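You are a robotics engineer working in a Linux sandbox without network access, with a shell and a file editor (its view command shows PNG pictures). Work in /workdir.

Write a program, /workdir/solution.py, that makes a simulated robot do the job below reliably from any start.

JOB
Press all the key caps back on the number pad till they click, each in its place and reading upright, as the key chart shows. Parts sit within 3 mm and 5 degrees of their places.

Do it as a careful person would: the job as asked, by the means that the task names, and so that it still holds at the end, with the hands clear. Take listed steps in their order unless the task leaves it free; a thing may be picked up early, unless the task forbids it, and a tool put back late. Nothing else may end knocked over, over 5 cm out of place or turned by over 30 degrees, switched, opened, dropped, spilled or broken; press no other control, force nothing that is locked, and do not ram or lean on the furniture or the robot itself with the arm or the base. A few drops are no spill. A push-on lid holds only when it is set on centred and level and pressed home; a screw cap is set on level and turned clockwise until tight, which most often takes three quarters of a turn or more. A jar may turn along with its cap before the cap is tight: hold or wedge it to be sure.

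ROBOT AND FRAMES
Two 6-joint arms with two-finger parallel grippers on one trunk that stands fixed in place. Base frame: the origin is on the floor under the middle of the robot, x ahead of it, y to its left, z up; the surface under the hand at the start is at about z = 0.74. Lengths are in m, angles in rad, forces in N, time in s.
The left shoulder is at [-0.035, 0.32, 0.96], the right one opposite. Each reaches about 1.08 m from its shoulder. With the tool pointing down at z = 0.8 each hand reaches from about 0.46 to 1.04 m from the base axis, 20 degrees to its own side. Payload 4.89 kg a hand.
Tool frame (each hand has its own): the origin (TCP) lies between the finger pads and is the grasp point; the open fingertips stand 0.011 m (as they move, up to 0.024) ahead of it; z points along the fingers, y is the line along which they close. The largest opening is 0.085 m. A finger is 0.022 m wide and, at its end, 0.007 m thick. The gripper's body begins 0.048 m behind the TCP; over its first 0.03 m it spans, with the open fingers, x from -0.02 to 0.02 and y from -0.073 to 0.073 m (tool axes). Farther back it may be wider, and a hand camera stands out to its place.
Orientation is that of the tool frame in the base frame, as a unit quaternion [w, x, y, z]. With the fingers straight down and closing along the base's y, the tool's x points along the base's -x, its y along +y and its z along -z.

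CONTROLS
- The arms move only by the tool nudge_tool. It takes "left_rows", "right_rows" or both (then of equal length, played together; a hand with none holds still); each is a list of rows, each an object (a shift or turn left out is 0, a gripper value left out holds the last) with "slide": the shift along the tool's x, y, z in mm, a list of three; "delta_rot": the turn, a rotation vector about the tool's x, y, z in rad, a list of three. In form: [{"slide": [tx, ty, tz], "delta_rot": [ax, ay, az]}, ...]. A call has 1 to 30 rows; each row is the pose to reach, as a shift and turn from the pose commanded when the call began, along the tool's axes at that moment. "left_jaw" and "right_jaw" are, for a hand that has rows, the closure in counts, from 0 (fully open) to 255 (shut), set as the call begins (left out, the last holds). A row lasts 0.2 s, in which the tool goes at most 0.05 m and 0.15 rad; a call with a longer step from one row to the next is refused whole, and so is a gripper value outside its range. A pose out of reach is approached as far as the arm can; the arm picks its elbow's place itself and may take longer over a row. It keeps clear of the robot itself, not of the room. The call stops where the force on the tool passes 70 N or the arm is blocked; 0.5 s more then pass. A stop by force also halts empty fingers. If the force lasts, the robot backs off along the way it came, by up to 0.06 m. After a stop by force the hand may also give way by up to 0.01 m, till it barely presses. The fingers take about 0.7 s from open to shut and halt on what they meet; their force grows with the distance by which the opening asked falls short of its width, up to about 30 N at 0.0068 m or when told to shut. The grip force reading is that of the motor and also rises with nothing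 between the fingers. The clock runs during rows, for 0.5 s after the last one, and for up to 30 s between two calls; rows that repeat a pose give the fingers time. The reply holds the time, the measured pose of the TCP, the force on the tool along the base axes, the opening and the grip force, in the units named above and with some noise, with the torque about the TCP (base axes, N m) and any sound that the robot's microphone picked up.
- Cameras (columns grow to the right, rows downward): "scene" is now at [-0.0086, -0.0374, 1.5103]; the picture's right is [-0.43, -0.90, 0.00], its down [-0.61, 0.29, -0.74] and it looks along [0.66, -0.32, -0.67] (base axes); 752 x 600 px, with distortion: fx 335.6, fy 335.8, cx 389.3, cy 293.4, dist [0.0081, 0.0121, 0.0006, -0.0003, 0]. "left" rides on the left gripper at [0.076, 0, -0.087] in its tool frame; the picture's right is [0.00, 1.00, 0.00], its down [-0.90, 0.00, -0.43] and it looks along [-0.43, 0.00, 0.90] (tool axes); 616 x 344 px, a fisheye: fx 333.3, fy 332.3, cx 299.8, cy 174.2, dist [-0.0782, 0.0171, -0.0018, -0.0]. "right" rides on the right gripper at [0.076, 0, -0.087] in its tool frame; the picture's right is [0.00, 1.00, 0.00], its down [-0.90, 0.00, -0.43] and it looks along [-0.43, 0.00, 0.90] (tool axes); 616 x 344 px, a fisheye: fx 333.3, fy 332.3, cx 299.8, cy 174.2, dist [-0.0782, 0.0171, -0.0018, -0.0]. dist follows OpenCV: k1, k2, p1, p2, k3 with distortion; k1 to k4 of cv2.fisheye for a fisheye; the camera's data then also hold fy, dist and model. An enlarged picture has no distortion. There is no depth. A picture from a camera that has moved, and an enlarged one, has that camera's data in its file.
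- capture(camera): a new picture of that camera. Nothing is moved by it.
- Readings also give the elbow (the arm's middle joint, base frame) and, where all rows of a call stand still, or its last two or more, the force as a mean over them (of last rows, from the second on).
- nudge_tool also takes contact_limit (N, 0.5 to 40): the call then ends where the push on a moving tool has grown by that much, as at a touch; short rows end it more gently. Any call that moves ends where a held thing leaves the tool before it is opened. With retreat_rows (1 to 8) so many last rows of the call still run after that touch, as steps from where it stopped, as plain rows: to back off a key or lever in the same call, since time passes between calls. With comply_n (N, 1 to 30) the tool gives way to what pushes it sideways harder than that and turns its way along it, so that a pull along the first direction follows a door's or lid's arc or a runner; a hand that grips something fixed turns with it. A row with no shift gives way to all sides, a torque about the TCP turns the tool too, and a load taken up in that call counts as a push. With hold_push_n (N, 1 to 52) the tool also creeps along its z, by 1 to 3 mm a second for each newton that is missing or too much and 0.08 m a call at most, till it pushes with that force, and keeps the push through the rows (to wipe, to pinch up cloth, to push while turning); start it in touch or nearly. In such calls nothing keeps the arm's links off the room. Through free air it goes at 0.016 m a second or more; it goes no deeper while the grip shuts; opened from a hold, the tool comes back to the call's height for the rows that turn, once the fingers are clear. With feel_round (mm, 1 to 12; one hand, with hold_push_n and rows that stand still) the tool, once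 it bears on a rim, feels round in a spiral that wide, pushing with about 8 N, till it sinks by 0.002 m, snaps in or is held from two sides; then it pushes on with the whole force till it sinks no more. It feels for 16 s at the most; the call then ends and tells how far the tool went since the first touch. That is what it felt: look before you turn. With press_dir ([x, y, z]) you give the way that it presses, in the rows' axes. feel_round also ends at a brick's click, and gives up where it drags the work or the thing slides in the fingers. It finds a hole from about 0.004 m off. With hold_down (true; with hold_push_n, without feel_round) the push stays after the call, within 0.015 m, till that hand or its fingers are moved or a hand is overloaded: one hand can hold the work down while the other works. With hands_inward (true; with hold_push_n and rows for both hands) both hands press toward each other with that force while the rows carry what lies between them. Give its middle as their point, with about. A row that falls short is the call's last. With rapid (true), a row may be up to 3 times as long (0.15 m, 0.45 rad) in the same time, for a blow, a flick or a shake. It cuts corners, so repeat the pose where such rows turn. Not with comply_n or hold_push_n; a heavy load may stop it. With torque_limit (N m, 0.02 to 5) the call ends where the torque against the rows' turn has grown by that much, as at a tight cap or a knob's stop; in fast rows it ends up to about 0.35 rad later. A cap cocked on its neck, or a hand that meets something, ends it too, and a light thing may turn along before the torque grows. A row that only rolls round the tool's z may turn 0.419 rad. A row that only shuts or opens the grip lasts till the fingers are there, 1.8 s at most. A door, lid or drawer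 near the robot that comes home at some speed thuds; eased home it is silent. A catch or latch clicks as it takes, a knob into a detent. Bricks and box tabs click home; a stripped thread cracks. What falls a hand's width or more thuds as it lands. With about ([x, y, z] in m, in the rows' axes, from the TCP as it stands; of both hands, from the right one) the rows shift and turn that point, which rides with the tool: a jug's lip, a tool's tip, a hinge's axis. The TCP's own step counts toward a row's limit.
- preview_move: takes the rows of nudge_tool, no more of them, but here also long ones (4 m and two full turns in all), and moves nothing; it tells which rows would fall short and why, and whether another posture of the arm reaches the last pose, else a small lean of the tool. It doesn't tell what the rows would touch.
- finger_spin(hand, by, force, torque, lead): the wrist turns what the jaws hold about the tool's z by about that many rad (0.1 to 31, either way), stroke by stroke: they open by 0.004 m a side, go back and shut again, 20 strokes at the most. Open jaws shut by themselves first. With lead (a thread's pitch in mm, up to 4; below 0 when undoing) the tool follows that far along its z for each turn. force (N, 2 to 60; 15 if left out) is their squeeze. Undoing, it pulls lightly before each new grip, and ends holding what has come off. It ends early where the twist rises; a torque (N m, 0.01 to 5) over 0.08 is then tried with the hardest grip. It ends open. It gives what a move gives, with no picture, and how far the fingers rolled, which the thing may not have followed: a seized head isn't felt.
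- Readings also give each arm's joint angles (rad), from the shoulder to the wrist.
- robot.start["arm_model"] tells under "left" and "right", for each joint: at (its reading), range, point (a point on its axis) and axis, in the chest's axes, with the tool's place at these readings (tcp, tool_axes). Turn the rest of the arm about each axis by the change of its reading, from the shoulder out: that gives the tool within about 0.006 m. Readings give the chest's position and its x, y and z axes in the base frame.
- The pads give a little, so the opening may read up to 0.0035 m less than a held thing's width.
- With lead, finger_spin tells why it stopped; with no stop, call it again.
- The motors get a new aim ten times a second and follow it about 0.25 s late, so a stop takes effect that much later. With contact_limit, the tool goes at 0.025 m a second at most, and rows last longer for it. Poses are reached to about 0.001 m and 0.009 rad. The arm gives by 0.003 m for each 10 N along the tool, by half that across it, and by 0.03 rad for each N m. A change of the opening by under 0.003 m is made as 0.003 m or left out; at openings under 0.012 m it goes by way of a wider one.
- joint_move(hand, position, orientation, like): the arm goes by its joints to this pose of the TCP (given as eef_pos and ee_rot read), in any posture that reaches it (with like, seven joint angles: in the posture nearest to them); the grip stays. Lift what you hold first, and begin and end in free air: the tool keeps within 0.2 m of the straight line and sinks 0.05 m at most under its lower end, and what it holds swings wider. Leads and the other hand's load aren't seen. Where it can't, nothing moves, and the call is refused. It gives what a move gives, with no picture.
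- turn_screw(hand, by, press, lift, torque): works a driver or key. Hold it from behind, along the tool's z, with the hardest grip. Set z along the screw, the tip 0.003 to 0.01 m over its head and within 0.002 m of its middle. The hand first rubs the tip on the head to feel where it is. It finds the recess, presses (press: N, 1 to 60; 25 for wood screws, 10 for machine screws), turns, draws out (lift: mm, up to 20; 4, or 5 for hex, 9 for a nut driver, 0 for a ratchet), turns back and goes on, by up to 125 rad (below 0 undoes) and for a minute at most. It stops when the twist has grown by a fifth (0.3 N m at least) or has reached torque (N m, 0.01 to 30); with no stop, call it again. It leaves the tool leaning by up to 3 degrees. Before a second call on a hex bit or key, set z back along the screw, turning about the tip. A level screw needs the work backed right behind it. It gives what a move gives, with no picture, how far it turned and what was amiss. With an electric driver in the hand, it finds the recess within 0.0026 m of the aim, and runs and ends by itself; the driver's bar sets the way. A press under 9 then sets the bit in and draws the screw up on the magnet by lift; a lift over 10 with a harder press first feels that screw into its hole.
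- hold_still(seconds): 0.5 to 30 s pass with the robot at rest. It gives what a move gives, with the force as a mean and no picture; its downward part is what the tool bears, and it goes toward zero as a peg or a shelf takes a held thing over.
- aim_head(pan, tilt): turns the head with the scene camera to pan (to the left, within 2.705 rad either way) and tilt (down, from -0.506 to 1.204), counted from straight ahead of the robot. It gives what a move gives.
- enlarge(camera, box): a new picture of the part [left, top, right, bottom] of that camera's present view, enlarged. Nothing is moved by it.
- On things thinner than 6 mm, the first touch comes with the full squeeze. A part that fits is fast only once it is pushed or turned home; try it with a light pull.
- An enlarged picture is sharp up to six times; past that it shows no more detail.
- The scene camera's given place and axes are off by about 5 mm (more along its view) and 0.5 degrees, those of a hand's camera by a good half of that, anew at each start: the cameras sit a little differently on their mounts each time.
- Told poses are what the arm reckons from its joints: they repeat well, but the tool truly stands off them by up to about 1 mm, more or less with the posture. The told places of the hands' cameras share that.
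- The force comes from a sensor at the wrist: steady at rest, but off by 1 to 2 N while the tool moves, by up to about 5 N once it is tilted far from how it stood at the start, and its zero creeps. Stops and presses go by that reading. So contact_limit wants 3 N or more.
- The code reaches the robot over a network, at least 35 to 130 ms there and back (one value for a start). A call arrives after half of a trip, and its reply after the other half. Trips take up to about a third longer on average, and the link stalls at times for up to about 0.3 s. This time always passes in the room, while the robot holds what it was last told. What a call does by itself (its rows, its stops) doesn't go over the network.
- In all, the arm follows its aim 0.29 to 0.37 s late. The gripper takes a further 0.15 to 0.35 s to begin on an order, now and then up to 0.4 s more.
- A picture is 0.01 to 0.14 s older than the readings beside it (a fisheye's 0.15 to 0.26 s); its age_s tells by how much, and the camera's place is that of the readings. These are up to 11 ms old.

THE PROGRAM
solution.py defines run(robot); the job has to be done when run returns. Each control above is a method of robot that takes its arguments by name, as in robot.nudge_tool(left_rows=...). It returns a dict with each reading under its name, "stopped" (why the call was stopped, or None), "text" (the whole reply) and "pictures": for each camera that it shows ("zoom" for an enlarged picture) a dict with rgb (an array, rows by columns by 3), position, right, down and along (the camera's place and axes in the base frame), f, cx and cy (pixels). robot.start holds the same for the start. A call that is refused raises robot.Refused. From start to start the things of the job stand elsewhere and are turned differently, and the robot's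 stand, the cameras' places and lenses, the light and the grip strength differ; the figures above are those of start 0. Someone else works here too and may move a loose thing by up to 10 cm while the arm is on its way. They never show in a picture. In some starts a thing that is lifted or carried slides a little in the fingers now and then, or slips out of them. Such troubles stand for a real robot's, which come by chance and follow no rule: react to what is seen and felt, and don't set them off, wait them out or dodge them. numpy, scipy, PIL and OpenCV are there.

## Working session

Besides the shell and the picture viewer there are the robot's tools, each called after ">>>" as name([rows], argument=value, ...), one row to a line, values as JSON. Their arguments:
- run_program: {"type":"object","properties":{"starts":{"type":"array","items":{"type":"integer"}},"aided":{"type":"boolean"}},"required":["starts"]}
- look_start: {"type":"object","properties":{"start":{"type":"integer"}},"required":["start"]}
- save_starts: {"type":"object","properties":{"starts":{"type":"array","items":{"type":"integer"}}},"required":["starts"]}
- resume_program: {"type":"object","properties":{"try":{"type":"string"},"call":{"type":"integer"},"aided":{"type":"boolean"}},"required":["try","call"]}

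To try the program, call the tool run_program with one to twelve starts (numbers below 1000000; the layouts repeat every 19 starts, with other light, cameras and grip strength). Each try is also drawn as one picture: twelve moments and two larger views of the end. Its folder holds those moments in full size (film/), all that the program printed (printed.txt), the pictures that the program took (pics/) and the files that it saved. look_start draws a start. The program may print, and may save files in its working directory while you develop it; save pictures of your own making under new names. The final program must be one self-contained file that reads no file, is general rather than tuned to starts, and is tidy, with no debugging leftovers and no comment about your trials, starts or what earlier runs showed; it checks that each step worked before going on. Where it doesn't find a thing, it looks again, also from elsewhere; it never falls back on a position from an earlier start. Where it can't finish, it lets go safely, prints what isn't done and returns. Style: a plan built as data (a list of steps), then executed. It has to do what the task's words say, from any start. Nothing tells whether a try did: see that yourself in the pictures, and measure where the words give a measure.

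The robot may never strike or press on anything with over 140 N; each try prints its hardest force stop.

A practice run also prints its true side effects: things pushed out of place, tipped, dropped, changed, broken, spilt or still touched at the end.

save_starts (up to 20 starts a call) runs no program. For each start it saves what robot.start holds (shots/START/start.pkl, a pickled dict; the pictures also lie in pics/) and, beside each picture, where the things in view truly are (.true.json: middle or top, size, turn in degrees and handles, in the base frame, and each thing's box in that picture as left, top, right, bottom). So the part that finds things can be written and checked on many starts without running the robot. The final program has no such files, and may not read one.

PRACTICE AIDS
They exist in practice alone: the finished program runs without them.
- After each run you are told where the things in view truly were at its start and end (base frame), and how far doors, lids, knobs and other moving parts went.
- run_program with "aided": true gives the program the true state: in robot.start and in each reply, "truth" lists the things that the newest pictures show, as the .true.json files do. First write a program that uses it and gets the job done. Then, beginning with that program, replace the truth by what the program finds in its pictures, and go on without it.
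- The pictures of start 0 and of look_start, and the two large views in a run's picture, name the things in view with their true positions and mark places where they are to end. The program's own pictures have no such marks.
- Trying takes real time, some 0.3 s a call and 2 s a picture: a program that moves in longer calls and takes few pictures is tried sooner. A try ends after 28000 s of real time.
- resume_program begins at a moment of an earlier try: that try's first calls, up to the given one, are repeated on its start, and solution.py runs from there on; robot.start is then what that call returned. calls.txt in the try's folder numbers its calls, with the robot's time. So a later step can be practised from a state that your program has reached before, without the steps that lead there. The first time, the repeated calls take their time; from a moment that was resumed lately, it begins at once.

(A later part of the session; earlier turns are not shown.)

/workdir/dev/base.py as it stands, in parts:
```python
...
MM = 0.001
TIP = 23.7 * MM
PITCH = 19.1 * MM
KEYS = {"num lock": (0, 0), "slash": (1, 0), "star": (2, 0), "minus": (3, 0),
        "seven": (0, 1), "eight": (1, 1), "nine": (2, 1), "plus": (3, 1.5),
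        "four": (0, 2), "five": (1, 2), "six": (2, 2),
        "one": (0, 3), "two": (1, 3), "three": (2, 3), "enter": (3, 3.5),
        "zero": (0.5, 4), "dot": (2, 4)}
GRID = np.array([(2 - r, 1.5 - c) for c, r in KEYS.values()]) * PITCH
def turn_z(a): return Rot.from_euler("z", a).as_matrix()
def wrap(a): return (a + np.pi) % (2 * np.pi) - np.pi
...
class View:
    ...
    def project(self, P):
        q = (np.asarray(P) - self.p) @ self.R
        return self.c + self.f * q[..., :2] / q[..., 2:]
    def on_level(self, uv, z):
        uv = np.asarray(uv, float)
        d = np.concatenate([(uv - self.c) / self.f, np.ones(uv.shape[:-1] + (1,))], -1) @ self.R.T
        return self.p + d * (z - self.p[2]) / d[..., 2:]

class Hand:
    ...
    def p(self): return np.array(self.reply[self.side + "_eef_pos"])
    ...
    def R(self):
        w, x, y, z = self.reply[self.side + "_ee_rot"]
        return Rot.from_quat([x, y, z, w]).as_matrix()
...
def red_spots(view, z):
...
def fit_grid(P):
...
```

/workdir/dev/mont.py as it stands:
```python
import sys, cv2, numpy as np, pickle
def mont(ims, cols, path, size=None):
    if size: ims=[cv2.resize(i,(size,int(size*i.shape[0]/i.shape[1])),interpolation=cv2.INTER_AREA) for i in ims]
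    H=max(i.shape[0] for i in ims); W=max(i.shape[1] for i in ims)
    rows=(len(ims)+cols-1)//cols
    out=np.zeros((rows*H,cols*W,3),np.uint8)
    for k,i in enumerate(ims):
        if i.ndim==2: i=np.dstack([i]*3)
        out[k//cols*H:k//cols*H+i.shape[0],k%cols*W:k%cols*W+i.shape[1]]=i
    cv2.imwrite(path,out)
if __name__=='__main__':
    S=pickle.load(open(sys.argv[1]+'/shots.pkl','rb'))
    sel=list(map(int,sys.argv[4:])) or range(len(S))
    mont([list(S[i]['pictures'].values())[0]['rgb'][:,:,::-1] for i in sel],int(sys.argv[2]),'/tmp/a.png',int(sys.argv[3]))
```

>>> run_program(starts=[1,2,7,11,13,16], aided=true)

```text
start 1: the program ran to its end; ended at 164 s after 116 calls; force stops 0; side effects: none; picture: runs/009_start1/film.png
truly, at the start (base frame, m): num lock key cap middle [0.519, -0.411, 0.746], turned -76.0 degrees; slash key cap middle [0.541, -0.35, 0.746], turned -20.0 degrees; star key cap middle [0.733, -0.413, 0.746], turned 172.0 degrees; minus key cap middle [0.687, -0.329, 0.746], turned 39.0 degrees; seven key cap middle [0.419, -0.682, 0.746], turned 144.0 degrees; eight key cap middle [0.736, -0.551, 0.746], turned 96.0 degrees; nine key cap middle [0.486, -0.33, 0.746], turned 153.0 degrees; plus key cap middle [0.637, -0.275, 0.746], turned 77.0 degrees; four key cap middle [0.392, -0.644, 0.746], turned -82.0 degrees; five key cap middle [0.589, -0.32, 0.746], turned -68.0 degrees; six key cap middle [0.56, -0.647, 0.746], turned -87.0 degrees; one key cap middle [0.693, -0.192, 0.746], turned -166.0 degrees; two key cap middle [0.342, -0.422, 0.746], turned -36.0 degrees; three key cap middle [0.44, -0.235, 0.746], turned 91.0 degrees; enter key cap middle [0.41, -0.519, 0.746], turned -53.0 degrees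; zero key cap middle [0.478, -0.565, 0.746], turned -2.0 degrees
truly, at the end (base frame, m): num lock key cap middle [0.519, -0.411, 0.746], turned -76.0 degrees; slash key cap middle [0.541, -0.35, 0.746], turned -20.0 degrees; star key cap middle [0.733, -0.413, 0.746], turned 172.0 degrees; minus key cap middle [0.687, -0.329, 0.746], turned 39.0 degrees; seven key cap middle [0.419, -0.682, 0.746], turned 144.0 degrees; eight key cap middle [0.736, -0.551, 0.746], turned 96.0 degrees; nine key cap middle [0.486, -0.33, 0.746], turned 153.0 degrees; plus key cap middle [0.637, -0.275, 0.746], turned 77.0 degrees; four key cap middle [0.392, -0.644, 0.746], turned -82.0 degrees; five key cap middle [0.589, -0.32, 0.746], turned -68.0 degrees; six key cap middle [0.469, -0.606, 0.746], turned -90.0 degrees; one key cap middle [0.693, -0.192, 0.746], turned -166.0 degrees; two key cap middle [0.342, -0.422, 0.746], turned -36.0 degrees; three key cap middle [0.44, -0.235, 0.746], turned 91.0 degrees; enter key cap middle [0.41, -0.519, 0.746], turned -53.0 degrees; zero key cap middle [0.479, -0.565, 0.746], turned -2.0 degrees
(np.int64(17), array([ 0.60975424, -0.44002299]), np.float64(0.007452764817564184))

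start 2: the program ran to its end; ended at 157 s after 116 calls; force stops 0; side effects: none; picture: runs/009_start2/film.png
truly, at the start (base frame, m): num lock key cap middle [0.868, -0.371, 0.746], turned -38.0 degrees; slash key cap middle [0.731, -0.691, 0.746], turned -51.0 degrees; star key cap middle [0.829, -0.54, 0.746], turned -16.0 degrees; minus key cap middle [0.673, -0.399, 0.746], turned -112.0 degrees; seven key cap middle [0.814, -0.63, 0.746], turned 161.0 degrees; eight key cap middle [0.659, -0.698, 0.746], turned -1.0 degrees; nine key cap middle [0.875, -0.503, 0.746], turned -76.0 degrees; plus key cap middle [0.699, -0.304, 0.746], turned 15.0 degrees; four key cap middle [0.593, -0.642, 0.746], turned -134.0 degrees; five key cap middle [0.593, -0.535, 0.746], turned 122.0 degrees; six key cap middle [0.697, -0.607, 0.746], turned -94.0 degrees; one key cap middle [0.575, -0.492, 0.746], turned -91.0 degrees; two key cap middle [0.713, -0.227, 0.746], turned -59.0 degrees; three key cap middle [0.742, -0.303, 0.746], turned -129.0 degrees; enter key cap middle [0.759, -0.588, 0.746], turned 136.0 degrees; zero key cap middle [0.522, -0.476, 0.746], turned -99.0 degrees
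truly, at the end (base frame, m): num lock key cap middle [0.868, -0.371, 0.746], turned -38.0 degrees; slash key cap middle [0.731, -0.691, 0.746], turned -51.0 degrees; star key cap middle [0.829, -0.54, 0.746], turned -16.0 degrees; minus key cap middle [0.673, -0.399, 0.746], turned -112.0 degrees; seven key cap middle [0.814, -0.63, 0.746], turned 161.0 degrees; eight key cap middle [0.659, -0.698, 0.746], turned -1.0 degrees; nine key cap middle [0.875, -0.503, 0.746], turned -76.0 degrees; plus key cap middle [0.699, -0.304, 0.746], turned 15.0 degrees; four key cap middle [0.593, -0.642, 0.746], turned -134.0 degrees; five key cap middle [0.593, -0.535, 0.746], turned 122.0 degrees; six key cap middle [0.697, -0.607, 0.746], turned -94.0 degrees; one key cap middle [0.575, -0.492, 0.746], turned -91.0 degrees; two key cap middle [0.713, -0.227, 0.746], turned -59.0 degrees; three key cap middle [0.742, -0.303, 0.746], turned -129.0 degrees; enter key cap middle [0.759, -0.588, 0.746], turned 136.0 degrees; zero key cap middle [0.522, -0.476, 0.746], turned -99.0 degrees
(np.int64(17), array([ 0.75908379, -0.44093597]), np.float64(-0.004381621095519428))

start 7: the program ran to its end; ended at 147 s after 116 calls; force stops 0; side effects: none; picture: runs/009_start7/film.png
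truly, at the start (base frame, m): num lock key cap middle [0.681, -0.198, 0.746], turned -44.0 degrees; slash key cap middle [0.673, -0.385, 0.746], turned -19.0 degrees; star key cap middle [0.866, -0.526, 0.746], turned -70.0 degrees; minus key cap middle [0.779, -0.609, 0.746], turned 55.0 degrees; seven key cap middle [0.658, -0.516, 0.746], turned 112.0 degrees; eight key cap middle [0.869, -0.358, 0.746], turned -5.0 degrees; nine key cap middle [0.752, -0.296, 0.746], turned 13.0 degrees; plus key cap middle [0.851, -0.187, 0.746], turned 99.0 degrees; four key cap middle [0.792, -0.54, 0.746], turned -20.0 degrees; five key cap middle [0.886, -0.575, 0.746], turned -12.0 degrees; six key cap middle [0.824, -0.622, 0.746], turned 42.0 degrees; one key cap middle [0.617, -0.315, 0.746], turned -89.0 degrees; two key cap middle [0.718, -0.431, 0.746], turned -4.0 degrees; three key cap middle [0.907, -0.365, 0.746], turned 139.0 degrees; enter key cap middle [0.854, -0.278, 0.746], turned 19.0 degrees; zero key cap middle [0.58, -0.629, 0.746], turned -161.0 degrees
truly, at the end (base frame, m): num lock key cap middle [0.681, -0.198, 0.746], turned -44.0 degrees; slash key cap middle [0.673, -0.385, 0.746], turned -19.0 degrees; star key cap middle [0.866, -0.526, 0.746], turned -70.0 degrees; minus key cap middle [0.779, -0.609, 0.746], turned 55.0 degrees; seven key cap middle [0.658, -0.516, 0.746], turned 112.0 degrees; eight key cap middle [0.869, -0.358, 0.746], turned -5.0 degrees; nine key cap middle [0.752, -0.296, 0.746], turned 13.0 degrees; plus key cap middle [0.851, -0.187, 0.746], turned 99.0 degrees; four key cap middle [0.792, -0.54, 0.746], turned -20.0 degrees; five key cap middle [0.886, -0.575, 0.746], turned -12.0 degrees; six key cap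 middle [0.824, -0.622, 0.746], turned 42.0 degrees; one key cap middle [0.617, -0.315, 0.746], turned -89.0 degrees; two key cap middle [0.718, -0.431, 0.746], turned -4.0 degrees; three key cap middle [0.907, -0.365, 0.746], turned 139.0 degrees; enter key cap middle [0.854, -0.278, 0.746], turned 19.0 degrees; zero key cap middle [0.58, -0.629, 0.746], turned -161.0 degrees
(np.int64(17), array([ 0.80819283, -0.44135283]), np.float64(0.008363047652977684))

start 11: the program ran to its end; ended at 153 s after 116 calls; force stops 0; side effects: none; picture: runs/009_start11/film.png
truly, at the start (base frame, m): num lock key cap middle [0.54, -0.27, 0.746], turned -162.0 degrees; slash key cap middle [0.41, -0.679, 0.746], turned -53.0 degrees; star key cap middle [0.353, -0.337, 0.746], turned -178.0 degrees; minus key cap middle [0.632, -0.2, 0.746], turned 159.0 degrees; seven key cap middle [0.46, -0.443, 0.746], turned 44.0 degrees; eight key cap middle [0.583, -0.562, 0.746], turned -19.0 degrees; nine key cap middle [0.385, -0.465, 0.746], turned -120.0 degrees; plus key cap middle [0.611, -0.255, 0.746], turned 22.0 degrees; four key cap middle [0.693, -0.721, 0.746], turned 81.0 degrees; five key cap middle [0.651, -0.558, 0.746], turned 150.0 degrees; six key cap middle [0.434, -0.525, 0.746], turned -74.0 degrees; one key cap middle [0.594, -0.324, 0.746], turned -67.0 degrees; two key cap middle [0.564, -0.229, 0.746], turned -81.0 degrees; three key cap middle [0.679, -0.364, 0.746], turned 82.0 degrees; enter key cap middle [0.725, -0.331, 0.746], turned -35.0 degrees; zero key cap middle [0.519, -0.536, 0.746], turned -100.0 degrees
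truly, at the end (base frame, m): num lock key cap middle [0.54, -0.27, 0.746], turned -162.0 degrees; slash key cap middle [0.41, -0.679, 0.746], turned -53.0 degrees; star key cap middle [0.353, -0.337, 0.746], turned -178.0 degrees; minus key cap middle [0.632, -0.2, 0.746], turned 159.0 degrees; seven key cap middle [0.46, -0.443, 0.746], turned 44.0 degrees; eight key cap middle [0.583, -0.562, 0.746], turned -19.0 degrees; nine key cap middle [0.385, -0.465, 0.746], turned -120.0 degrees; plus key cap middle [0.611, -0.255, 0.746], turned 22.0 degrees; four key cap middle [0.693, -0.721, 0.746], turned 81.0 degrees; five key cap middle [0.651, -0.558, 0.746], turned 150.0 degrees; six key cap middle [0.434, -0.525, 0.746], turned -74.0 degrees; one key cap middle [0.594, -0.324, 0.746], turned -67.0 degrees; two key cap middle [0.564, -0.229, 0.746], turned -81.0 degrees; three key cap middle [0.679, -0.364, 0.746], turned 82.0 degrees; enter key cap middle [0.725, -0.331, 0.746], turned -35.0 degrees; zero key cap middle [0.519, -0.535, 0.746], turned -100.0 degrees
(np.int64(17), array([ 0.60945971, -0.43642452]), np.float64(0.0033413949664691245))

start 13: the program ran to its end; ended at 160 s after 116 calls; force stops 0; side effects: none; picture: runs/009_start13/film.png
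truly, at the start (base frame, m): num lock key cap middle [0.492, -0.298, 0.746], turned 10.0 degrees; slash key cap middle [0.545, -0.626, 0.746], turned -137.0 degrees; star key cap middle [0.457, -0.213, 0.746], turned -122.0 degrees; minus key cap middle [0.706, -0.581, 0.746], turned -141.0 degrees; seven key cap middle [0.766, -0.683, 0.746], turned 172.0 degrees; eight key cap middle [0.529, -0.439, 0.746], turned 57.0 degrees; nine key cap middle [0.495, -0.363, 0.746], turned 103.0 degrees; plus key cap middle [0.766, -0.417, 0.746], turned 153.0 degrees; four key cap middle [0.556, -0.726, 0.746], turned 136.0 degrees; five key cap middle [0.746, -0.524, 0.746], turned -47.0 degrees; six key cap middle [0.659, -0.58, 0.746], turned 55.0 degrees; one key cap middle [0.635, -0.337, 0.746], turned 39.0 degrees; two key cap middle [0.553, -0.327, 0.746], turned -158.0 degrees; three key cap middle [0.623, -0.286, 0.746], turned 69.0 degrees; enter key cap middle [0.758, -0.344, 0.746], turned -102.0 degrees; zero key cap middle [0.677, -0.641, 0.746], turned -58.0 degrees
truly, at the end (base frame, m): num lock key cap middle [0.491, -0.298, 0.746], turned 10.0 degrees; slash key cap middle [0.545, -0.626, 0.746], turned -137.0 degrees; star key cap middle [0.457, -0.213, 0.746], turned -122.0 degrees; minus key cap middle [0.706, -0.581, 0.746], turned -141.0 degrees; seven key cap middle [0.766, -0.683, 0.746], turned 172.0 degrees; eight key cap middle [0.529, -0.439, 0.746], turned 57.0 degrees; nine key cap middle [0.495, -0.363, 0.746], turned 103.0 degrees; plus key cap middle [0.766, -0.417, 0.746], turned 153.0 degrees; four key cap middle [0.556, -0.726, 0.746], turned 136.0 degrees; five key cap middle [0.746, -0.524, 0.746], turned -47.0 degrees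; six key cap middle [0.659, -0.58, 0.746], turned 55.0 degrees; one key cap middle [0.635, -0.337, 0.746], turned 39.0 degrees; two key cap middle [0.553, -0.327, 0.746], turned -158.0 degrees; three key cap middle [0.623, -0.286, 0.746], turned 69.0 degrees; enter key cap middle [0.758, -0.344, 0.746], turned -102.0 degrees; zero key cap middle [0.677, -0.641, 0.746], turned -58.0 degrees
(np.int64(17), array([ 0.65853023, -0.43834976]), np.float64(-0.002837556891387649))

start 16: the program ran to its end; ended at 154 s after 116 calls; force stops 0; side effects: none; picture: runs/009_start16/film.png
truly, at the start (base frame, m): num lock key cap middle [0.529, -0.236, 0.746], turned -124.0 degrees; slash key cap middle [0.658, -0.783, 0.746], turned -66.0 degrees; star key cap middle [0.725, -0.299, 0.746], turned -108.0 degrees; minus key cap middle [0.543, -0.63, 0.746], turned -143.0 degrees; seven key cap middle [0.474, -0.411, 0.746], turned -104.0 degrees; eight key cap middle [0.493, -0.462, 0.746], turned 171.0 degrees; nine key cap middle [0.775, -0.391, 0.746], turned -170.0 degrees; plus key cap middle [0.724, -0.363, 0.746], turned -89.0 degrees; four key cap middle [0.767, -0.678, 0.746], turned -22.0 degrees; five key cap middle [0.72, -0.543, 0.746], turned 172.0 degrees; six key cap middle [0.564, -0.401, 0.746], turned 165.0 degrees; one key cap middle [0.639, -0.289, 0.746], turned -57.0 degrees; two key cap middle [0.593, -0.327, 0.746], turned -171.0 degrees; three key cap middle [0.728, -0.227, 0.746], turned 176.0 degrees; enter key cap middle [0.656, -0.536, 0.746], turned 116.0 degrees; zero key cap middle [0.556, -0.48, 0.746], turned -4.0 degrees
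truly, at the end (base frame, m): num lock key cap middle [0.529, -0.236, 0.746], turned -124.0 degrees; slash key cap middle [0.658, -0.783, 0.746], turned -66.0 degrees; star key cap middle [0.725, -0.299, 0.746], turned -108.0 degrees; minus key cap middle [0.543, -0.63, 0.746], turned -143.0 degrees; seven key cap middle [0.474, -0.411, 0.746], turned -104.0 degrees; eight key cap middle [0.493, -0.462, 0.746], turned 171.0 degrees; nine key cap middle [0.775, -0.391, 0.746], turned -170.0 degrees; plus key cap middle [0.724, -0.363, 0.746], turned -89.0 degrees; four key cap middle [0.767, -0.678, 0.746], turned -22.0 degrees; five key cap middle [0.72, -0.543, 0.746], turned 172.0 degrees; six key cap middle [0.564, -0.401, 0.746], turned 165.0 degrees; one key cap middle [0.639, -0.289, 0.746], turned -57.0 degrees; two key cap middle [0.593, -0.327, 0.746], turned -171.0 degrees; three key cap middle [0.728, -0.227, 0.746], turned 176.0 degrees; enter key cap middle [0.656, -0.536, 0.746], turned 116.0 degrees; zero key cap middle [0.556, -0.48, 0.746], turned -4.0 degrees
(np.int64(17), array([ 0.65751053, -0.44226405]), np.float64(-0.00046918766886738794))
```

```bash
cd /workdir
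python3 - <<'EOF'
import pickle, numpy as np, sys
sys.path.insert(0,'dev')
from base import *; from mont import mont
np.set_printoptions(suppress=True,linewidth=200,precision=2)
ims=[]
for s in (1,2,7,11,13,16):
    d=pickle.load(open(f'runs/009_start{s}/data.pkl','rb'))
    E=np.array([(p-a)*1000 for a,_,p,_,st in d['trace'] if not st]); W=np.array([Rot.from_matrix(R@A.T).as_rotvec()*1000 for _,A,_,R,st in d['trace'] if not st])
    print(s,'first20',E[:20].mean(0),E[:20].std(0),'rest',E[20:].mean(0),E[20:].std(0),'rot',W.mean(0),W.std(0),set(st for *_,st in d['trace'] if st and 'force' not in st))
    print('  touch',[(np.round(p[:2],2).tolist(),round((p[2]-0.752)*1000,1)) for n,p,f in d['touch']])
    ims+=[d['chart']['rgb'][:,:,::-1],d['chart_hand'][0]['rgb'][:,:,::-1]]
print(E[:25])
mont(ims,4,'/tmp/a.png',400)
EOF
```

```text
1 first20 [-0.   -0.4   0.11] [0.29 0.29 0.29] rest [-0.29 -0.29 -0.04] [0.62 0.5  0.43] rot [-0.02 -0.07 -0.37] [2.92 3.05 3.55] set()
  touch [([0.52, -0.41], np.float64(23.3)), ([0.69, -0.33], np.float64(22.9)), ([0.49, -0.33], np.float64(23.2)), ([0.59, -0.32], np.float64(23.1)), ([0.34, -0.42], np.float64(23.4)), ([0.48, -0.57], np.float64(23.1))]
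2 first20 [ 0.13 -0.09  0.41] [0.3  0.19 0.23] rest [-0.07  0.07  0.12] [0.66 0.51 0.56] rot [0.23 0.2  0.38] [2.43 2.25 3.5 ] set()
  touch [([0.87, -0.37], np.float64(23.8)), ([0.67, -0.4], np.float64(23.7)), ([0.88, -0.5], np.float64(23.9)), ([0.59, -0.54], np.float64(23.9)), ([0.71, -0.23], np.float64(23.6)), ([0.52, -0.48], np.float64(23.9))]
7 first20 [-0.22 -0.57 -0.11] [0.3  0.34 0.26] rest [ 0.03 -0.23  0.07] [0.69 0.5  0.65] rot [-0.55 -0.2   1.21] [1.29 2.69 3.87] set()
  touch [([0.68, -0.2], np.float64(23.9)), ([0.78, -0.61], np.float64(23.8)), ([0.75, -0.3], np.float64(23.7)), ([0.89, -0.58], np.float64(23.8)), ([0.72, -0.43], np.float64(23.8)), ([0.58, -0.63], np.float64(23.9))]
11 first20 [-0.27 -0.39 -0.22] [0.34 0.26 0.27] rest [ 0.16  0.06 -0.12] [0.81 0.54 0.45] rot [-0.27  0.34 -0.68] [2.37 2.44 4.13] set()
  touch [([0.54, -0.27], np.float64(24.1)), ([0.63, -0.2], np.float64(23.8)), ([0.39, -0.47], np.float64(23.7)), ([0.65, -0.56], np.float64(24.0)), ([0.57, -0.23], np.float64(24.1)), ([0.52, -0.54], np.float64(24.0))]
13 first20 [-0.24 -0.19 -0.02] [0.35 0.23 0.22] rest [-0.28 -0.1   0.01] [0.56 0.48 0.47] rot [ 0.02 -0.54  0.82] [2.17 2.08 3.46] set()
  touch [([0.49, -0.3], np.float64(23.9)), ([0.71, -0.58], np.float64(24.0)), ([0.49, -0.36], np.float64(23.9)), ([0.75, -0.52], np.float64(23.8)), ([0.55, -0.33], np.float64(24.1)), ([0.68, -0.64], np.float64(23.7))]
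16 first20 [-0.24 -0.62 -0.15] [0.29 0.22 0.26] rest [-0.04 -0.22 -0.12] [0.76 0.36 0.53] rot [ 0.25 -0.16 -0.02] [1.82 1.55 4.31] set()
  touch [([0.53, -0.24], np.float64(24.1)), ([0.54, -0.63], np.float64(24.2)), ([0.78, -0.39], np.float64(24.2)), ([0.72, -0.54], np.float64(24.4)), ([0.59, -0.33], np.float64(24.3)), ([0.56, -0.48], np.float64(24.3))]
[[-0.6  -0.45 -0.2 ]
 [-0.5  -0.55  0.2 ]
 [-0.1  -0.25  0.2 ]
 [ 0.5  -0.35 -0.3 ]
 [-0.3  -0.75 -0.3 ]
 [-0.7  -0.95 -0.2 ]
 [-0.2  -0.55 -0.5 ]
 [-0.5  -0.75 -0.4 ]
 [ 0.1  -0.25 -0.2 ]
 [-0.51 -0.84  0.3 ]
 [-0.23 -0.66 -0.1 ]
 [-0.   -0.54 -0.7 ]
 [-0.02 -0.5   0.1 ]
 [-0.11 -0.8  -0.1 ]
 [-0.47 -0.76  0.  ]
 [-0.27 -0.6  -0.4 ]
 [-0.46 -1.08 -0.2 ]
 [-0.34 -0.43 -0.2 ]
 [-0.2  -0.9  -0.2 ]
 [ 0.2  -0.5   0.3 ]
 [ 0.18 -0.02 -0.4 ]
 [ 0.1  -0.3  -0.1 ]
 [-0.4  -0.7  -0.1 ]
 [ 0.9  -0.3  -1.  ]
 [ 0.98  0.18 -1.1 ]]
```

View /tmp/a.png

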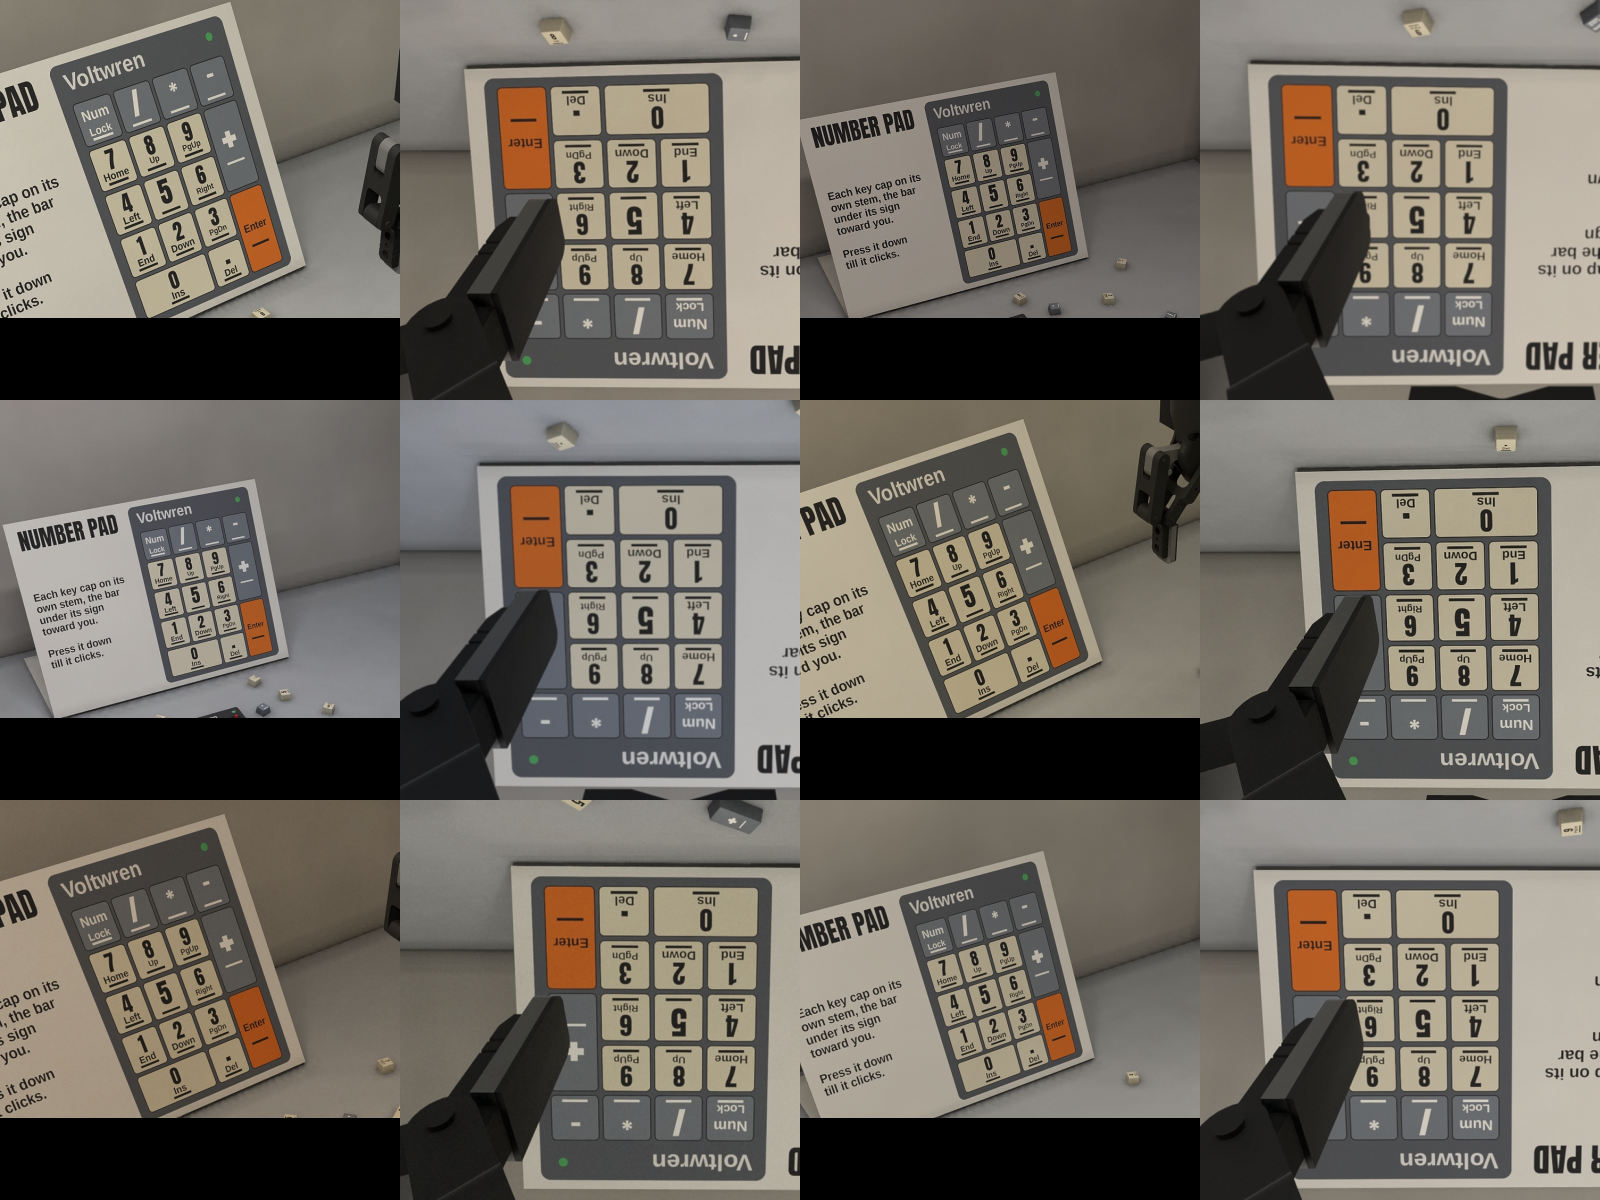

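```bash
cd /workdir; cat > dev/data.py <<'EOF'
import pickle, sys
sys.path.insert(0,'/workdir/dev')
from base import *
from mont import mont
np.set_printoptions(suppress=True,linewidth=200,precision=2)
STARTS=(1,2,7,11,13,16)
def load(s):
    d=pickle.load(open(f'/workdir/runs/009_start{s}/data.pkl','rb'))
    for k in ('tiles','pad','caps','chart_hand'):
        vs=[]
        for x in d[k]:
            v=View.__new__(View); v.__dict__.update(x); vs.append(v)
        d[k]=vs
    d['table']=np.mean([p[2] for n,p,f in d['touch'] if p[2]>0.773])-0.012-TIP
    return d
EOF
cat > dev/calib.py <<'EOF'
from data import *
def hull_centres(view, P, yaw, top):
    # centroid of each stem's silhouette
    a,b,ch=2.25*MM,1.4*MM,0.85*MM
    V=np.array([(sx*w,sy*w,z) for sx in(-1,1) for sy in(-1,1) for w,z in ((a,-top),(a,-ch),(b,0))])@turn_z(yaw).T
    out=[]
    for p in P:
        h=cv2.convexHull(view.project(p+V).astype(np.float32)); m=cv2.moments(h); out.append((m['m10']/m['m00'],m['m01']/m['m00']))
    return np.array(out)
res_all={}
for s in STARTS:
    d=load(s); z=d['table']+0.0238
    obs=[]
    for v in d['pad']:
        uv,P=red_spots(v,z); n,c,yaw=fit_grid(P)
        G=GRID@turn_z(yaw)[:2,:2].T+c
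        D=np.linalg.norm(P[:,None,:2]-G[None],axis=2); ok=D.min(1)<6*MM
        obs.append((v,uv[ok],D.argmin(1)[ok],v.R.copy(),v.p.copy()))
    for mode in ('tcp','tcp+pitch','told'):
        def res(x,show=False):
            r=[]
            G=np.c_[GRID*(1+x[9]*(mode!='tcp'))@turn_z(x[8])[:2,:2].T+x[6:8],np.full(17,z)]
            for v,uv,j,R0,p0 in obs:
                if mode=='told':
                    R0=Rot.from_matrix(np.array([v.told[k] for k in('right','down','along')]).T).as_matrix(); p0=v.told['position']
                v.R=R0@Rot.from_rotvec(x[3:6]).as_matrix(); v.p=p0+R0@x[:3]
                e=(v.on_level(uv,z)-G[j])[:,:2]/MM; r.append(e.ravel())
            if show: return [e.reshape(-1,2).mean(0) for e in r],np.mean([e.reshape(-1,2).std(0) for e in r])
            return np.concatenate(r+[[x[9]*1e-3]])
        x=least_squares(res,np.r_[np.zeros(6),c,yaw,0],x_scale=1e-3,loss='soft_l1',f_scale=0.3).x
        m,sd=res(x,True)
        print(s,mode.ljust(9),x[:6]*1000,x[6:9]*1000,round(19.1*(1+x[9]),3),'view rms',np.std(m).round(2),np.abs(m).max().round(2),'in',sd.round(3),[len(o[1]) for o in obs][-3:])
        if mode=='tcp': res_all[s]=x
pickle.dump(res_all,open('/workdir/dev/calib.pkl','wb'))
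EOF
cd dev; python3 calib.py
```

```text
1 tcp       [ 0.55 -1.93 -2.32 -1.82 -1.34 17.73] [ 608.1  -438.53  -11.03] 19.1 view rms 0.14 0.34 in 0.068 [17, 17, 17]
1 tcp+pitch [ 0.56 -2.02 -1.47 -1.66 -1.36 17.67] [ 608.11 -438.54  -10.96] 18.993 view rms 0.14 0.34 in 0.069 [17, 17, 17]
1 told      [ 0.51 -1.19 -1.   -0.79 -3.12 15.78] [ 608.62 -438.83   -8.54] 18.978 view rms 0.1 0.19 in 0.072 [17, 17, 17]
2 tcp       [-0.97 -0.61 -4.54 -2.54  5.55 -7.9 ] [ 758.24 -440.3     4.5 ] 19.1 view rms 0.09 0.23 in 0.066 [17, 17, 17]
2 tcp+pitch [-0.96 -0.67 -3.95 -2.46  5.49 -7.88] [ 758.25 -440.3     4.46] 19.029 view rms 0.09 0.23 in 0.065 [17, 17, 17]
2 told      [-0.36 -0.16 -4.04 -1.45  7.46 -8.31] [ 758.59 -439.47    5.68] 19.048 view rms 0.08 0.15 in 0.067 [17, 17, 17]
7 tcp       [ 3.68  1.21 -2.    0.28 -8.41 15.32] [ 808.14 -439.71   -9.82] 19.1 view rms 0.1 0.24 in 0.08 [17, 17, 17]
7 tcp+pitch [ 3.67  1.12 -1.32  0.39 -8.33 14.86] [ 808.13 -439.71   -9.33] 19.015 view rms 0.1 0.24 in 0.077 [17, 17, 17]
7 told      [ 3.72  1.4  -1.16  0.11 -2.58 -8.3 ] [ 808.4  -439.32   14.89] 19.012 view rms 0.15 0.46 in 0.081 [17, 17, 17]
11 tcp       [-2.29  0.11 -3.46  1.58 -0.17 -1.96] [ 608.2  -439.71    5.34] 19.1 view rms 0.08 0.14 in 0.07 [17, 17, 17]
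11 tcp+pitch [-2.28  0.08 -3.11  1.65 -0.19 -1.99] [ 608.2  -439.7     5.36] 19.058 view rms 0.08 0.14 in 0.07 [17, 17, 17]
11 told      [-2.85 -0.61 -3.26 -0.12 -4.45  5.73] [ 607.95 -440.57   -3.52] 19.067 view rms 0.08 0.16 in 0.065 [17, 17, 17]
13 tcp       [-2.15 -0.87  0.26 -1.34  4.04 -3.88] [ 658.35 -439.85    1.97] 19.1 view rms 0.08 0.13 in 0.069 [17, 17, 17]
13 tcp+pitch [-2.14 -0.92  0.72 -1.27  4.   -3.72] [ 658.35 -439.85    1.82] 19.042 view rms 0.08 0.13 in 0.069 [17, 17, 17]
13 told      [-1.22 -0.94  0.87 -1.99  0.6  -3.32] [ 658.48 -439.49   -0.52] 19.021 view rms 0.12 0.24 in 0.062 [17, 17, 17]
16 tcp       [-0.44 -0.95  1.88 -3.07  8.35 -0.93] [ 657.57 -439.62    3.06] 19.1 view rms 0.12 0.3 in 0.071 [17, 17, 17]
16 tcp+pitch [-0.41 -1.1   3.21 -2.87  8.17 -0.8 ] [ 657.57 -439.65    2.89] 18.929 view rms 0.12 0.3 in 0.069 [17, 17, 17]
16 told      [-1.42 -1.01  3.03 -1.71  7.14  6.51] [ 657.35 -440.53   -3.16] 18.939 view rms 0.13 0.24 in 0.067 [17, 17, 17]
```

```bash
cd /workdir; sed -i 's/^PITCH = 19.1 /PITCH = 19.05 /' dev/base.py; cat > dev/chart.py <<'EOF'
from data import *
def orange(rgb):
    r,g,b=cv2.GaussianBlur(rgb.astype(np.float32),(0,0),0.8).transpose(2,0,1)
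    return ((r>1.55*g)&(r<3.2*g)&(g>1.35*b)&(r>50)).astype(np.uint8)
def panel_corners(rgb):
    o=orange(rgb)
    n,lab,st,mid=cv2.connectedComponentsWithStats(o)
    k=1+st[1:,4].argmax()
    grey=cv2.GaussianBlur(cv2.cvtColor(rgb,cv2.COLOR_RGB2GRAY),(0,0),0.8)
    near=cv2.dilate((lab==k).astype(np.uint8),np.ones((int(np.sqrt(st[k,4])),)*2,np.uint8))>0
    lo,hi=np.percentile(grey[near],[12,90])
    dark=((grey<(lo+hi)/2)|(lab==k)).astype(np.uint8)
    dark=cv2.morphologyEx(dark,cv2.MORPH_CLOSE,np.ones((3,3),np.uint8))
    _,parts=cv2.connectedComponents(dark,connectivity=4)
    part=parts==np.bincount(parts[lab==k]).argmax()
    rim=max(cv2.findContours(part.astype(np.uint8),cv2.RETR_EXTERNAL,cv2.CHAIN_APPROX_NONE)[0],key=len)
    quad=cv2.approxPolyDP(cv2.convexHull(rim),0.03*len(rim),True)[:,0].astype(float)
    if len(quad)!=4: return None
    pts=rim[:,0].astype(float); lines=[]
    for a,b in zip(quad,np.roll(quad,-1,0)):
        t=(pts-a)@(b-a)/((b-a)@(b-a)); off=np.linalg.norm(pts-a-t[:,None]*(b-a),axis=1)
        vx,vy,x,y=cv2.fitLine(pts[(t>0.15)&(t<0.85)&(off<0.08*np.linalg.norm(b-a))],cv2.DIST_HUBER,0,0.01,0.01).ravel()
        lines.append(np.cross([x,y,1],[x+vx,y+vy,1]))
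    c=np.cross(np.roll(lines,1,0),lines); c=c[:,:2]/c[:,2:]
    return np.roll(c,2-np.linalg.norm(c-mid[k],axis=1).argmin(),0)
if __name__=='__main__':
    ims=[]
    for s in STARTS:
        d=load(s); rgb=d['chart']['rgb']; c=panel_corners(rgb); print(s,c.ravel())
        H=cv2.getPerspectiveTransform(np.float32(c),np.float32([[0,0],[460,0],[460,620],[0,620]])+10)
        ims.append(cv2.warpPerspective(rgb,H,(480,640),flags=cv2.INTER_CUBIC)[:,:,::-1])
    A=np.mean(ims,0).astype(np.uint8); cv2.imwrite('/tmp/chart.png',A)
    mont([ims[1],ims[3],A],3,'/tmp/a.png')
    g=A.astype(float).mean(2)
    def edges(p):
        e=np.diff(p); return [(i+0.5-10,int(e[i])) for i in range(1,len(e)-1) if abs(e[i])>12 and abs(e[i])>=abs(e[i-1]) and abs(e[i])>abs(e[i+1])]
    print(edges(g[335:340].mean(0))); print(edges(g[:,150:156].mean(1)))
EOF
cd dev; python3 chart.py
```

```text
1 [ 89.14 129.45 413.    27.2  549.62 496.78 263.21 616.91]
2 [232.26 194.05 463.76 150.31 523.11 478.04 308.42 535.27]
7 [238.6  204.19 462.94 162.33 524.56 477.43 314.68 533.42]
11 [ 99.72 160.04 401.45  58.35 544.32 486.97 282.7  610.9 ]
13 [ 85.13 146.04 402.54  48.94 548.38 488.71 270.83 608.58]
16 [183.25 182.55 440.61 113.55 532.34 480.24 301.4  566.57]
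[(-0.5, -51), (23.5, -18), (26.5, 69), (63.5, -49), (70.5, 57), (73.5, -64), (82.5, 54), (120.5, -50), (123.5, 19), (128.5, -16), (131.5, 52), (164.5, -51), (190.5, 41), (225.5, -46), (228.5, 16), (233.5, -17), (236.5, 47), (271.5, -52), (292.5, 40), (330.5, -53), (333.5, 19), (338.5, -17), (341.5, 29), (362.5, 29), (413.5, -34), (434.5, -32), (437.5, 18), (460.5, 46)]
[(-0.5, -59), (56.5, -46), (85.5, -22), (87.5, 33), (181.5, -32), (184.5, 20), (190.5, -18), (193.5, 62), (286.5, -55), (289.5, 16), (295.5, -20), (298.5, 48), (391.5, -56), (400.5, -21), (402.5, 52), (496.5, -57), (505.5, -20), (507.5, 48), (571.5, -12), (573.5, 13), (582.5, 18), (585.5, 15), (588.5, -54), (591.5, -21), (593.5, 54), (597.5, 15), (601.5, -54), (603.5, 16), (620.5, 42)]
```

View /tmp/a.png

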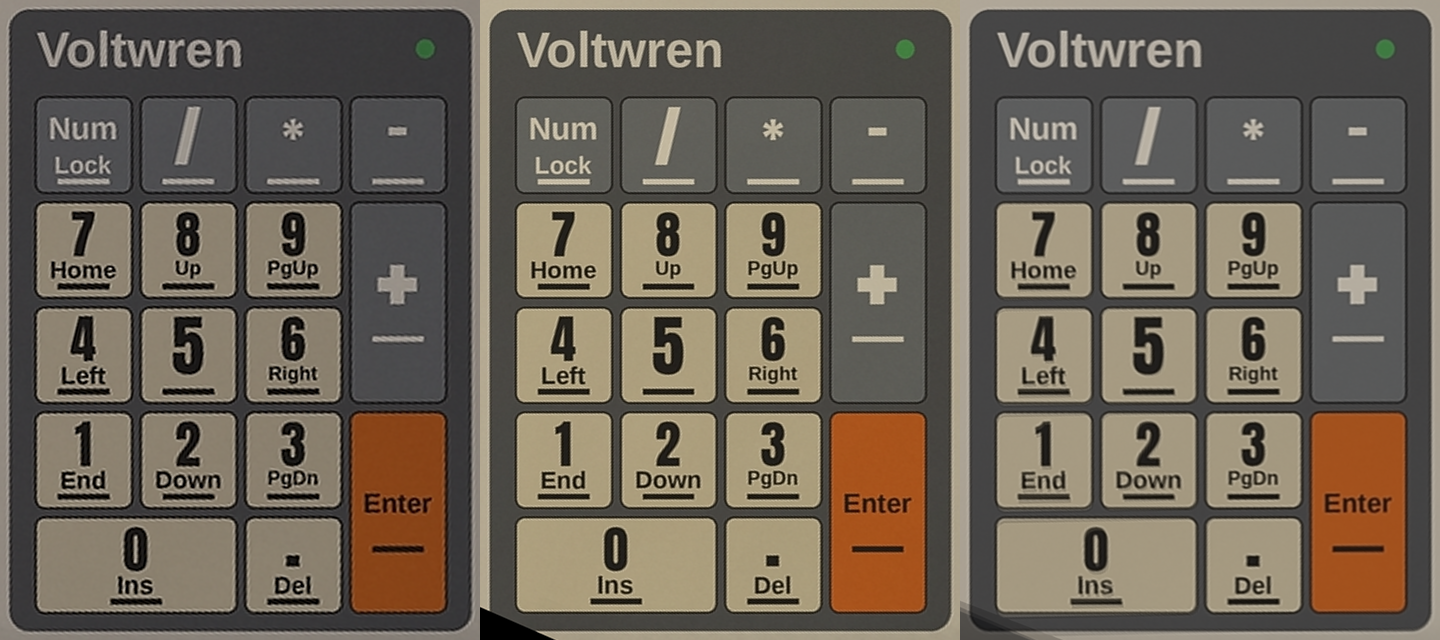

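```bash
cd /workdir
cat > dev/match.py <<'EOF'
from data import *
from chart import panel_corners, orange
from scipy.ndimage import map_coordinates
RES=0.16*MM
def ink_of(rgb, light):
    g=cv2.GaussianBlur(rgb.astype(np.float32)@np.float32([0.5,0.4,0.1]),(0,0),0.8)+4
    disc=cv2.getStructuringElement(cv2.MORPH_ELLIPSE,(19,19))
    ink=1-cv2.morphologyEx(g,cv2.MORPH_OPEN,disc)/g if light else 1-g/cv2.morphologyEx(g,cv2.MORPH_CLOSE,disc)
    return cv2.GaussianBlur(ink,(0,0),1.3)
def read_chart(rgb):
    c=panel_corners(rgb)
    H=cv2.getPerspectiveTransform(np.float32(c),np.float32([[0,0],[460,0],[460,620],[0,620]]))
    flat=cv2.warpPerspective(rgb,H,(460,620),flags=cv2.INTER_CUBIC)
    out={}
    for name,(col,row) in KEYS.items():
        cell=cv2.getRectSubPix(flat,(89,89),(72.5+105*col,134.5+105*row))
        g=cell[...,0].astype(float); light=g.mean()>np.median(g)
        light=np.percentile(g,99)-np.median(g)>np.median(g)-np.percentile(g,1)
        out[name]=(light,ink_of(cell,light)[::2,::2])
    return out
def flatten(view,P,half,res=RES):
    n=int(half/res); R=np.array([[0,-1,0],[-1,0,0],[0,0,-1.]]).T
    q=(P-view.p)@R; f=q[2]/res; c=n-f*q[:2]/q[2]
    K=lambda f,c: np.array([[f,0,c[0]],[0,f,c[1]],[0,0,1]])
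    H=K(view.f,view.c)@view.R.T@R@np.linalg.inv(K(f,c))
    s=view.f*res/np.linalg.norm(q)
    src=cv2.GaussianBlur(view.rgb,(0,0),0.4*s) if s>1.2 else view.rgb
    rgb=cv2.warpPerspective(src,H,(2*n+1,2*n+1),flags=cv2.INTER_LINEAR|cv2.WARP_INVERSE_MAP,borderMode=cv2.BORDER_REPLICATE)
    return View(dict(rgb=rgb,f=f,cx=c[0],cy=c[1]),view.p,R)
a=np.arange(-22,23)*2*RES
SIGN=np.stack([-np.repeat(a,45),-np.tile(a,45),np.zeros(45*45)],1)
def unit(x):
    x=x.ravel()-x.mean(); return x/(np.linalg.norm(x)+1e-6)
def fit_sign(view,light,T,P,yaw,free=3,scale=(1,1)):
    fl=flatten(view,P,14*MM); ink=ink_of(fl.rgb,light); t=unit(T)
    def pose(x):
        x=np.r_[x,np.zeros(8-len(x))]
        return P+np.array([x[0],x[1],x[5]])*MM, turn_z(yaw+x[2]*0.1)@Rot.from_rotvec([x[6]*0.1,x[7]*0.1,0]).as_matrix(), np.array([scale[0]+0.1*x[3],scale[1]+0.1*x[4],1])
    def res(x):
        p,R,s=pose(x); uv=fl.project(p+(SIGN*s)@R.T)
        return unit(map_coordinates(ink,uv.T[::-1],order=1,mode='nearest').astype(float))-t
    def jac(x): return np.array([(res(x+e)-res(x-e))/0.1 for e in np.eye(len(x))*0.05]).T
    r=least_squares(res,np.zeros(free),jac,max_nfev=20,xtol=1e-3,ftol=1e-4)
    p,R,s=pose(r.x)
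    return 1-r.cost,p,np.arctan2(R[1,0],R[0,0]),s
def search(view,signs,P,half):
    fl=flatten(view,P,half); best={n:(-1,) for n in signs}
    for light in (0,1):
        ink=ink_of(fl.rgb,light)[::2,::2]; ink=cv2.GaussianBlur(ink,(0,0),0.8); m=(len(ink)-1)/2
        for deg in range(0,360,10):
            M=cv2.getRotationMatrix2D((m,m),-deg,1); im=cv2.warpAffine(ink,M,ink.shape)
            for n,(l,T) in signs.items():
                if l!=light: continue
                _,s,_,uv=cv2.minMaxLoc(cv2.matchTemplate(im,T,cv2.TM_CCOEFF_NORMED))
                if s>best[n][0]: best[n]=(s,fl.on_level(2*cv2.invertAffineTransform(M)@[uv[0]+22,uv[1]+22,1],P[2]),np.radians(deg))
    return best
def calibrated(v,x):
    v.p=v.p+v.R@x[:3]; v.R=v.R@Rot.from_rotvec(x[3:6]).as_matrix(); return v
if __name__=='__main__':
    cal=pickle.load(open('calib.pkl','rb')); out={}
    signs=read_chart(load(2)['chart']['rgb'])
    mont([(np.clip(T,0,1)*255).astype(np.uint8) for l,T in signs.values()],17,'/tmp/b.png',90)
    for s in STARTS:
        d=load(s); t0=time.time(); L=[]
        for v in d['caps']:
            calibrated(v,cal[s]); t=[t for t in v.truth if t['name']==v.name]
            if not t: continue
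            t=t[0]; C=np.r_[t['centre'][:2],d['table']+0.012]; name=v.name[:-8]
            b=search(v,signs,C,0.03)
            top=sorted(b,key=lambda n:-b[n][0])[:4]
            F={n:fit_sign(v,*signs[n],b[n][1],b[n][2]) for n in top}
            o=sorted(F,key=lambda n:-F[n][0])
            L.append((name,o[0]==name,top[0]==name,F[o[0]][0],F[o[1]][0]))
            if o[0]==name:
                sc,p,yaw,k=fit_sign(v,*signs[name],F[name][1],F[name][2],5)
                out.setdefault(name,[]).append(np.r_[sc,(turn_z(yaw).T@(p-C))[:2]*1000,np.degrees(wrap(yaw-np.radians(t['yaw']+90))),k[:2]*100])
        print(s,round(time.time()-t0,1),[(l[0],round(l[3],2)) for l in L if not l[1]],'coarse wrong',sum(not l[2] for l in L),'min',min(l[3] for l in L).round(2),'max2',max(l[4] for l in L).round(2),'margin',min(l[3]-l[4] for l in L).round(2))
    for n,v in out.items(): print(n.ljust(9),len(v),np.mean(v,0),np.std(v,0))
EOF
cd dev; python3 calib.py >/dev/null; python3 match.py
```

```text
1 8.9 [('six', np.float64(0.5))] coarse wrong 1 min 0.5 max2 0.93 margin 0.0
2 8.9 [] coarse wrong 0 min 0.96 max2 0.93 margin 0.04
7 9.9 [] coarse wrong 0 min 0.96 max2 0.93 margin 0.04
11 10.3 [] coarse wrong 0 min 0.96 max2 0.93 margin 0.05
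13 10.1 [] coarse wrong 0 min 0.96 max2 0.93 margin 0.04
16 10.5 [] coarse wrong 0 min 0.96 max2 0.93 margin 0.04
num lock  6 [ 0.98 -0.08  0.28  0.17 96.46 99.8 ] [0.   0.27 0.17 0.55 0.12 0.13]
slash     6 [ 0.99  0.18  0.05  0.04 97.38 97.71] [0.   0.54 0.39 0.25 0.17 0.55]
star      6 [ 0.99 -0.49  0.27 -0.02 97.54 97.52] [0.   0.62 0.29 0.27 0.19 0.6 ]
minus     6 [ 0.99  0.17  0.1   0.1  96.94 98.38] [0.   0.64 0.23 0.51 0.12 0.31]
seven     6 [ 0.99 -0.06  0.11  0.25 97.18 97.64] [0.   0.15 0.51 0.4  0.19 0.25]
eight     6 [ 0.99 -0.14 -0.52 -0.15 97.38 96.31] [0.   0.32 0.63 0.44 0.12 0.37]
nine      6 [ 0.99 -0.19 -0.15  0.16 97.54 97.34] [0.   0.28 0.24 0.64 0.16 0.2 ]
plus      6 [ 0.99 -0.19 -0.35 -0.23 97.62 98.  ] [0.   0.67 0.73 0.57 0.15 0.51]
four      6 [ 0.99  0.34  0.24  0.02 96.53 96.31] [0.   0.66 0.26 0.56 0.2  0.26]
five      6 [ 0.99 -0.17  0.42 -0.12 96.78 96.22] [0.   0.34 0.42 0.31 0.17 0.35]
one       6 [ 0.99 -0.39 -0.07  0.37 96.6  96.35] [0.   0.55 0.5  0.38 0.09 0.13]
two       6 [ 0.99  0.07  0.17 -0.08 96.9  98.64] [0.   0.23 0.35 0.4  0.26 0.28]
three     6 [ 0.99  0.05  0.05  0.16 97.01 97.14] [0.   0.46 0.39 0.5  0.08 0.25]
enter     6 [  0.99   0.18   0.12  -0.09  96.84 100.48] [0.   0.46 0.38 0.47 0.2  0.24]
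zero      6 [ 0.99  0.27 -0.05  0.55 97.24 96.28] [0.   0.26 0.64 0.55 0.16 0.28]
six       5 [ 0.99 -0.02 -0.18  0.13 96.61 96.29] [0.   0.39 0.29 0.26 0.16 0.28]
```

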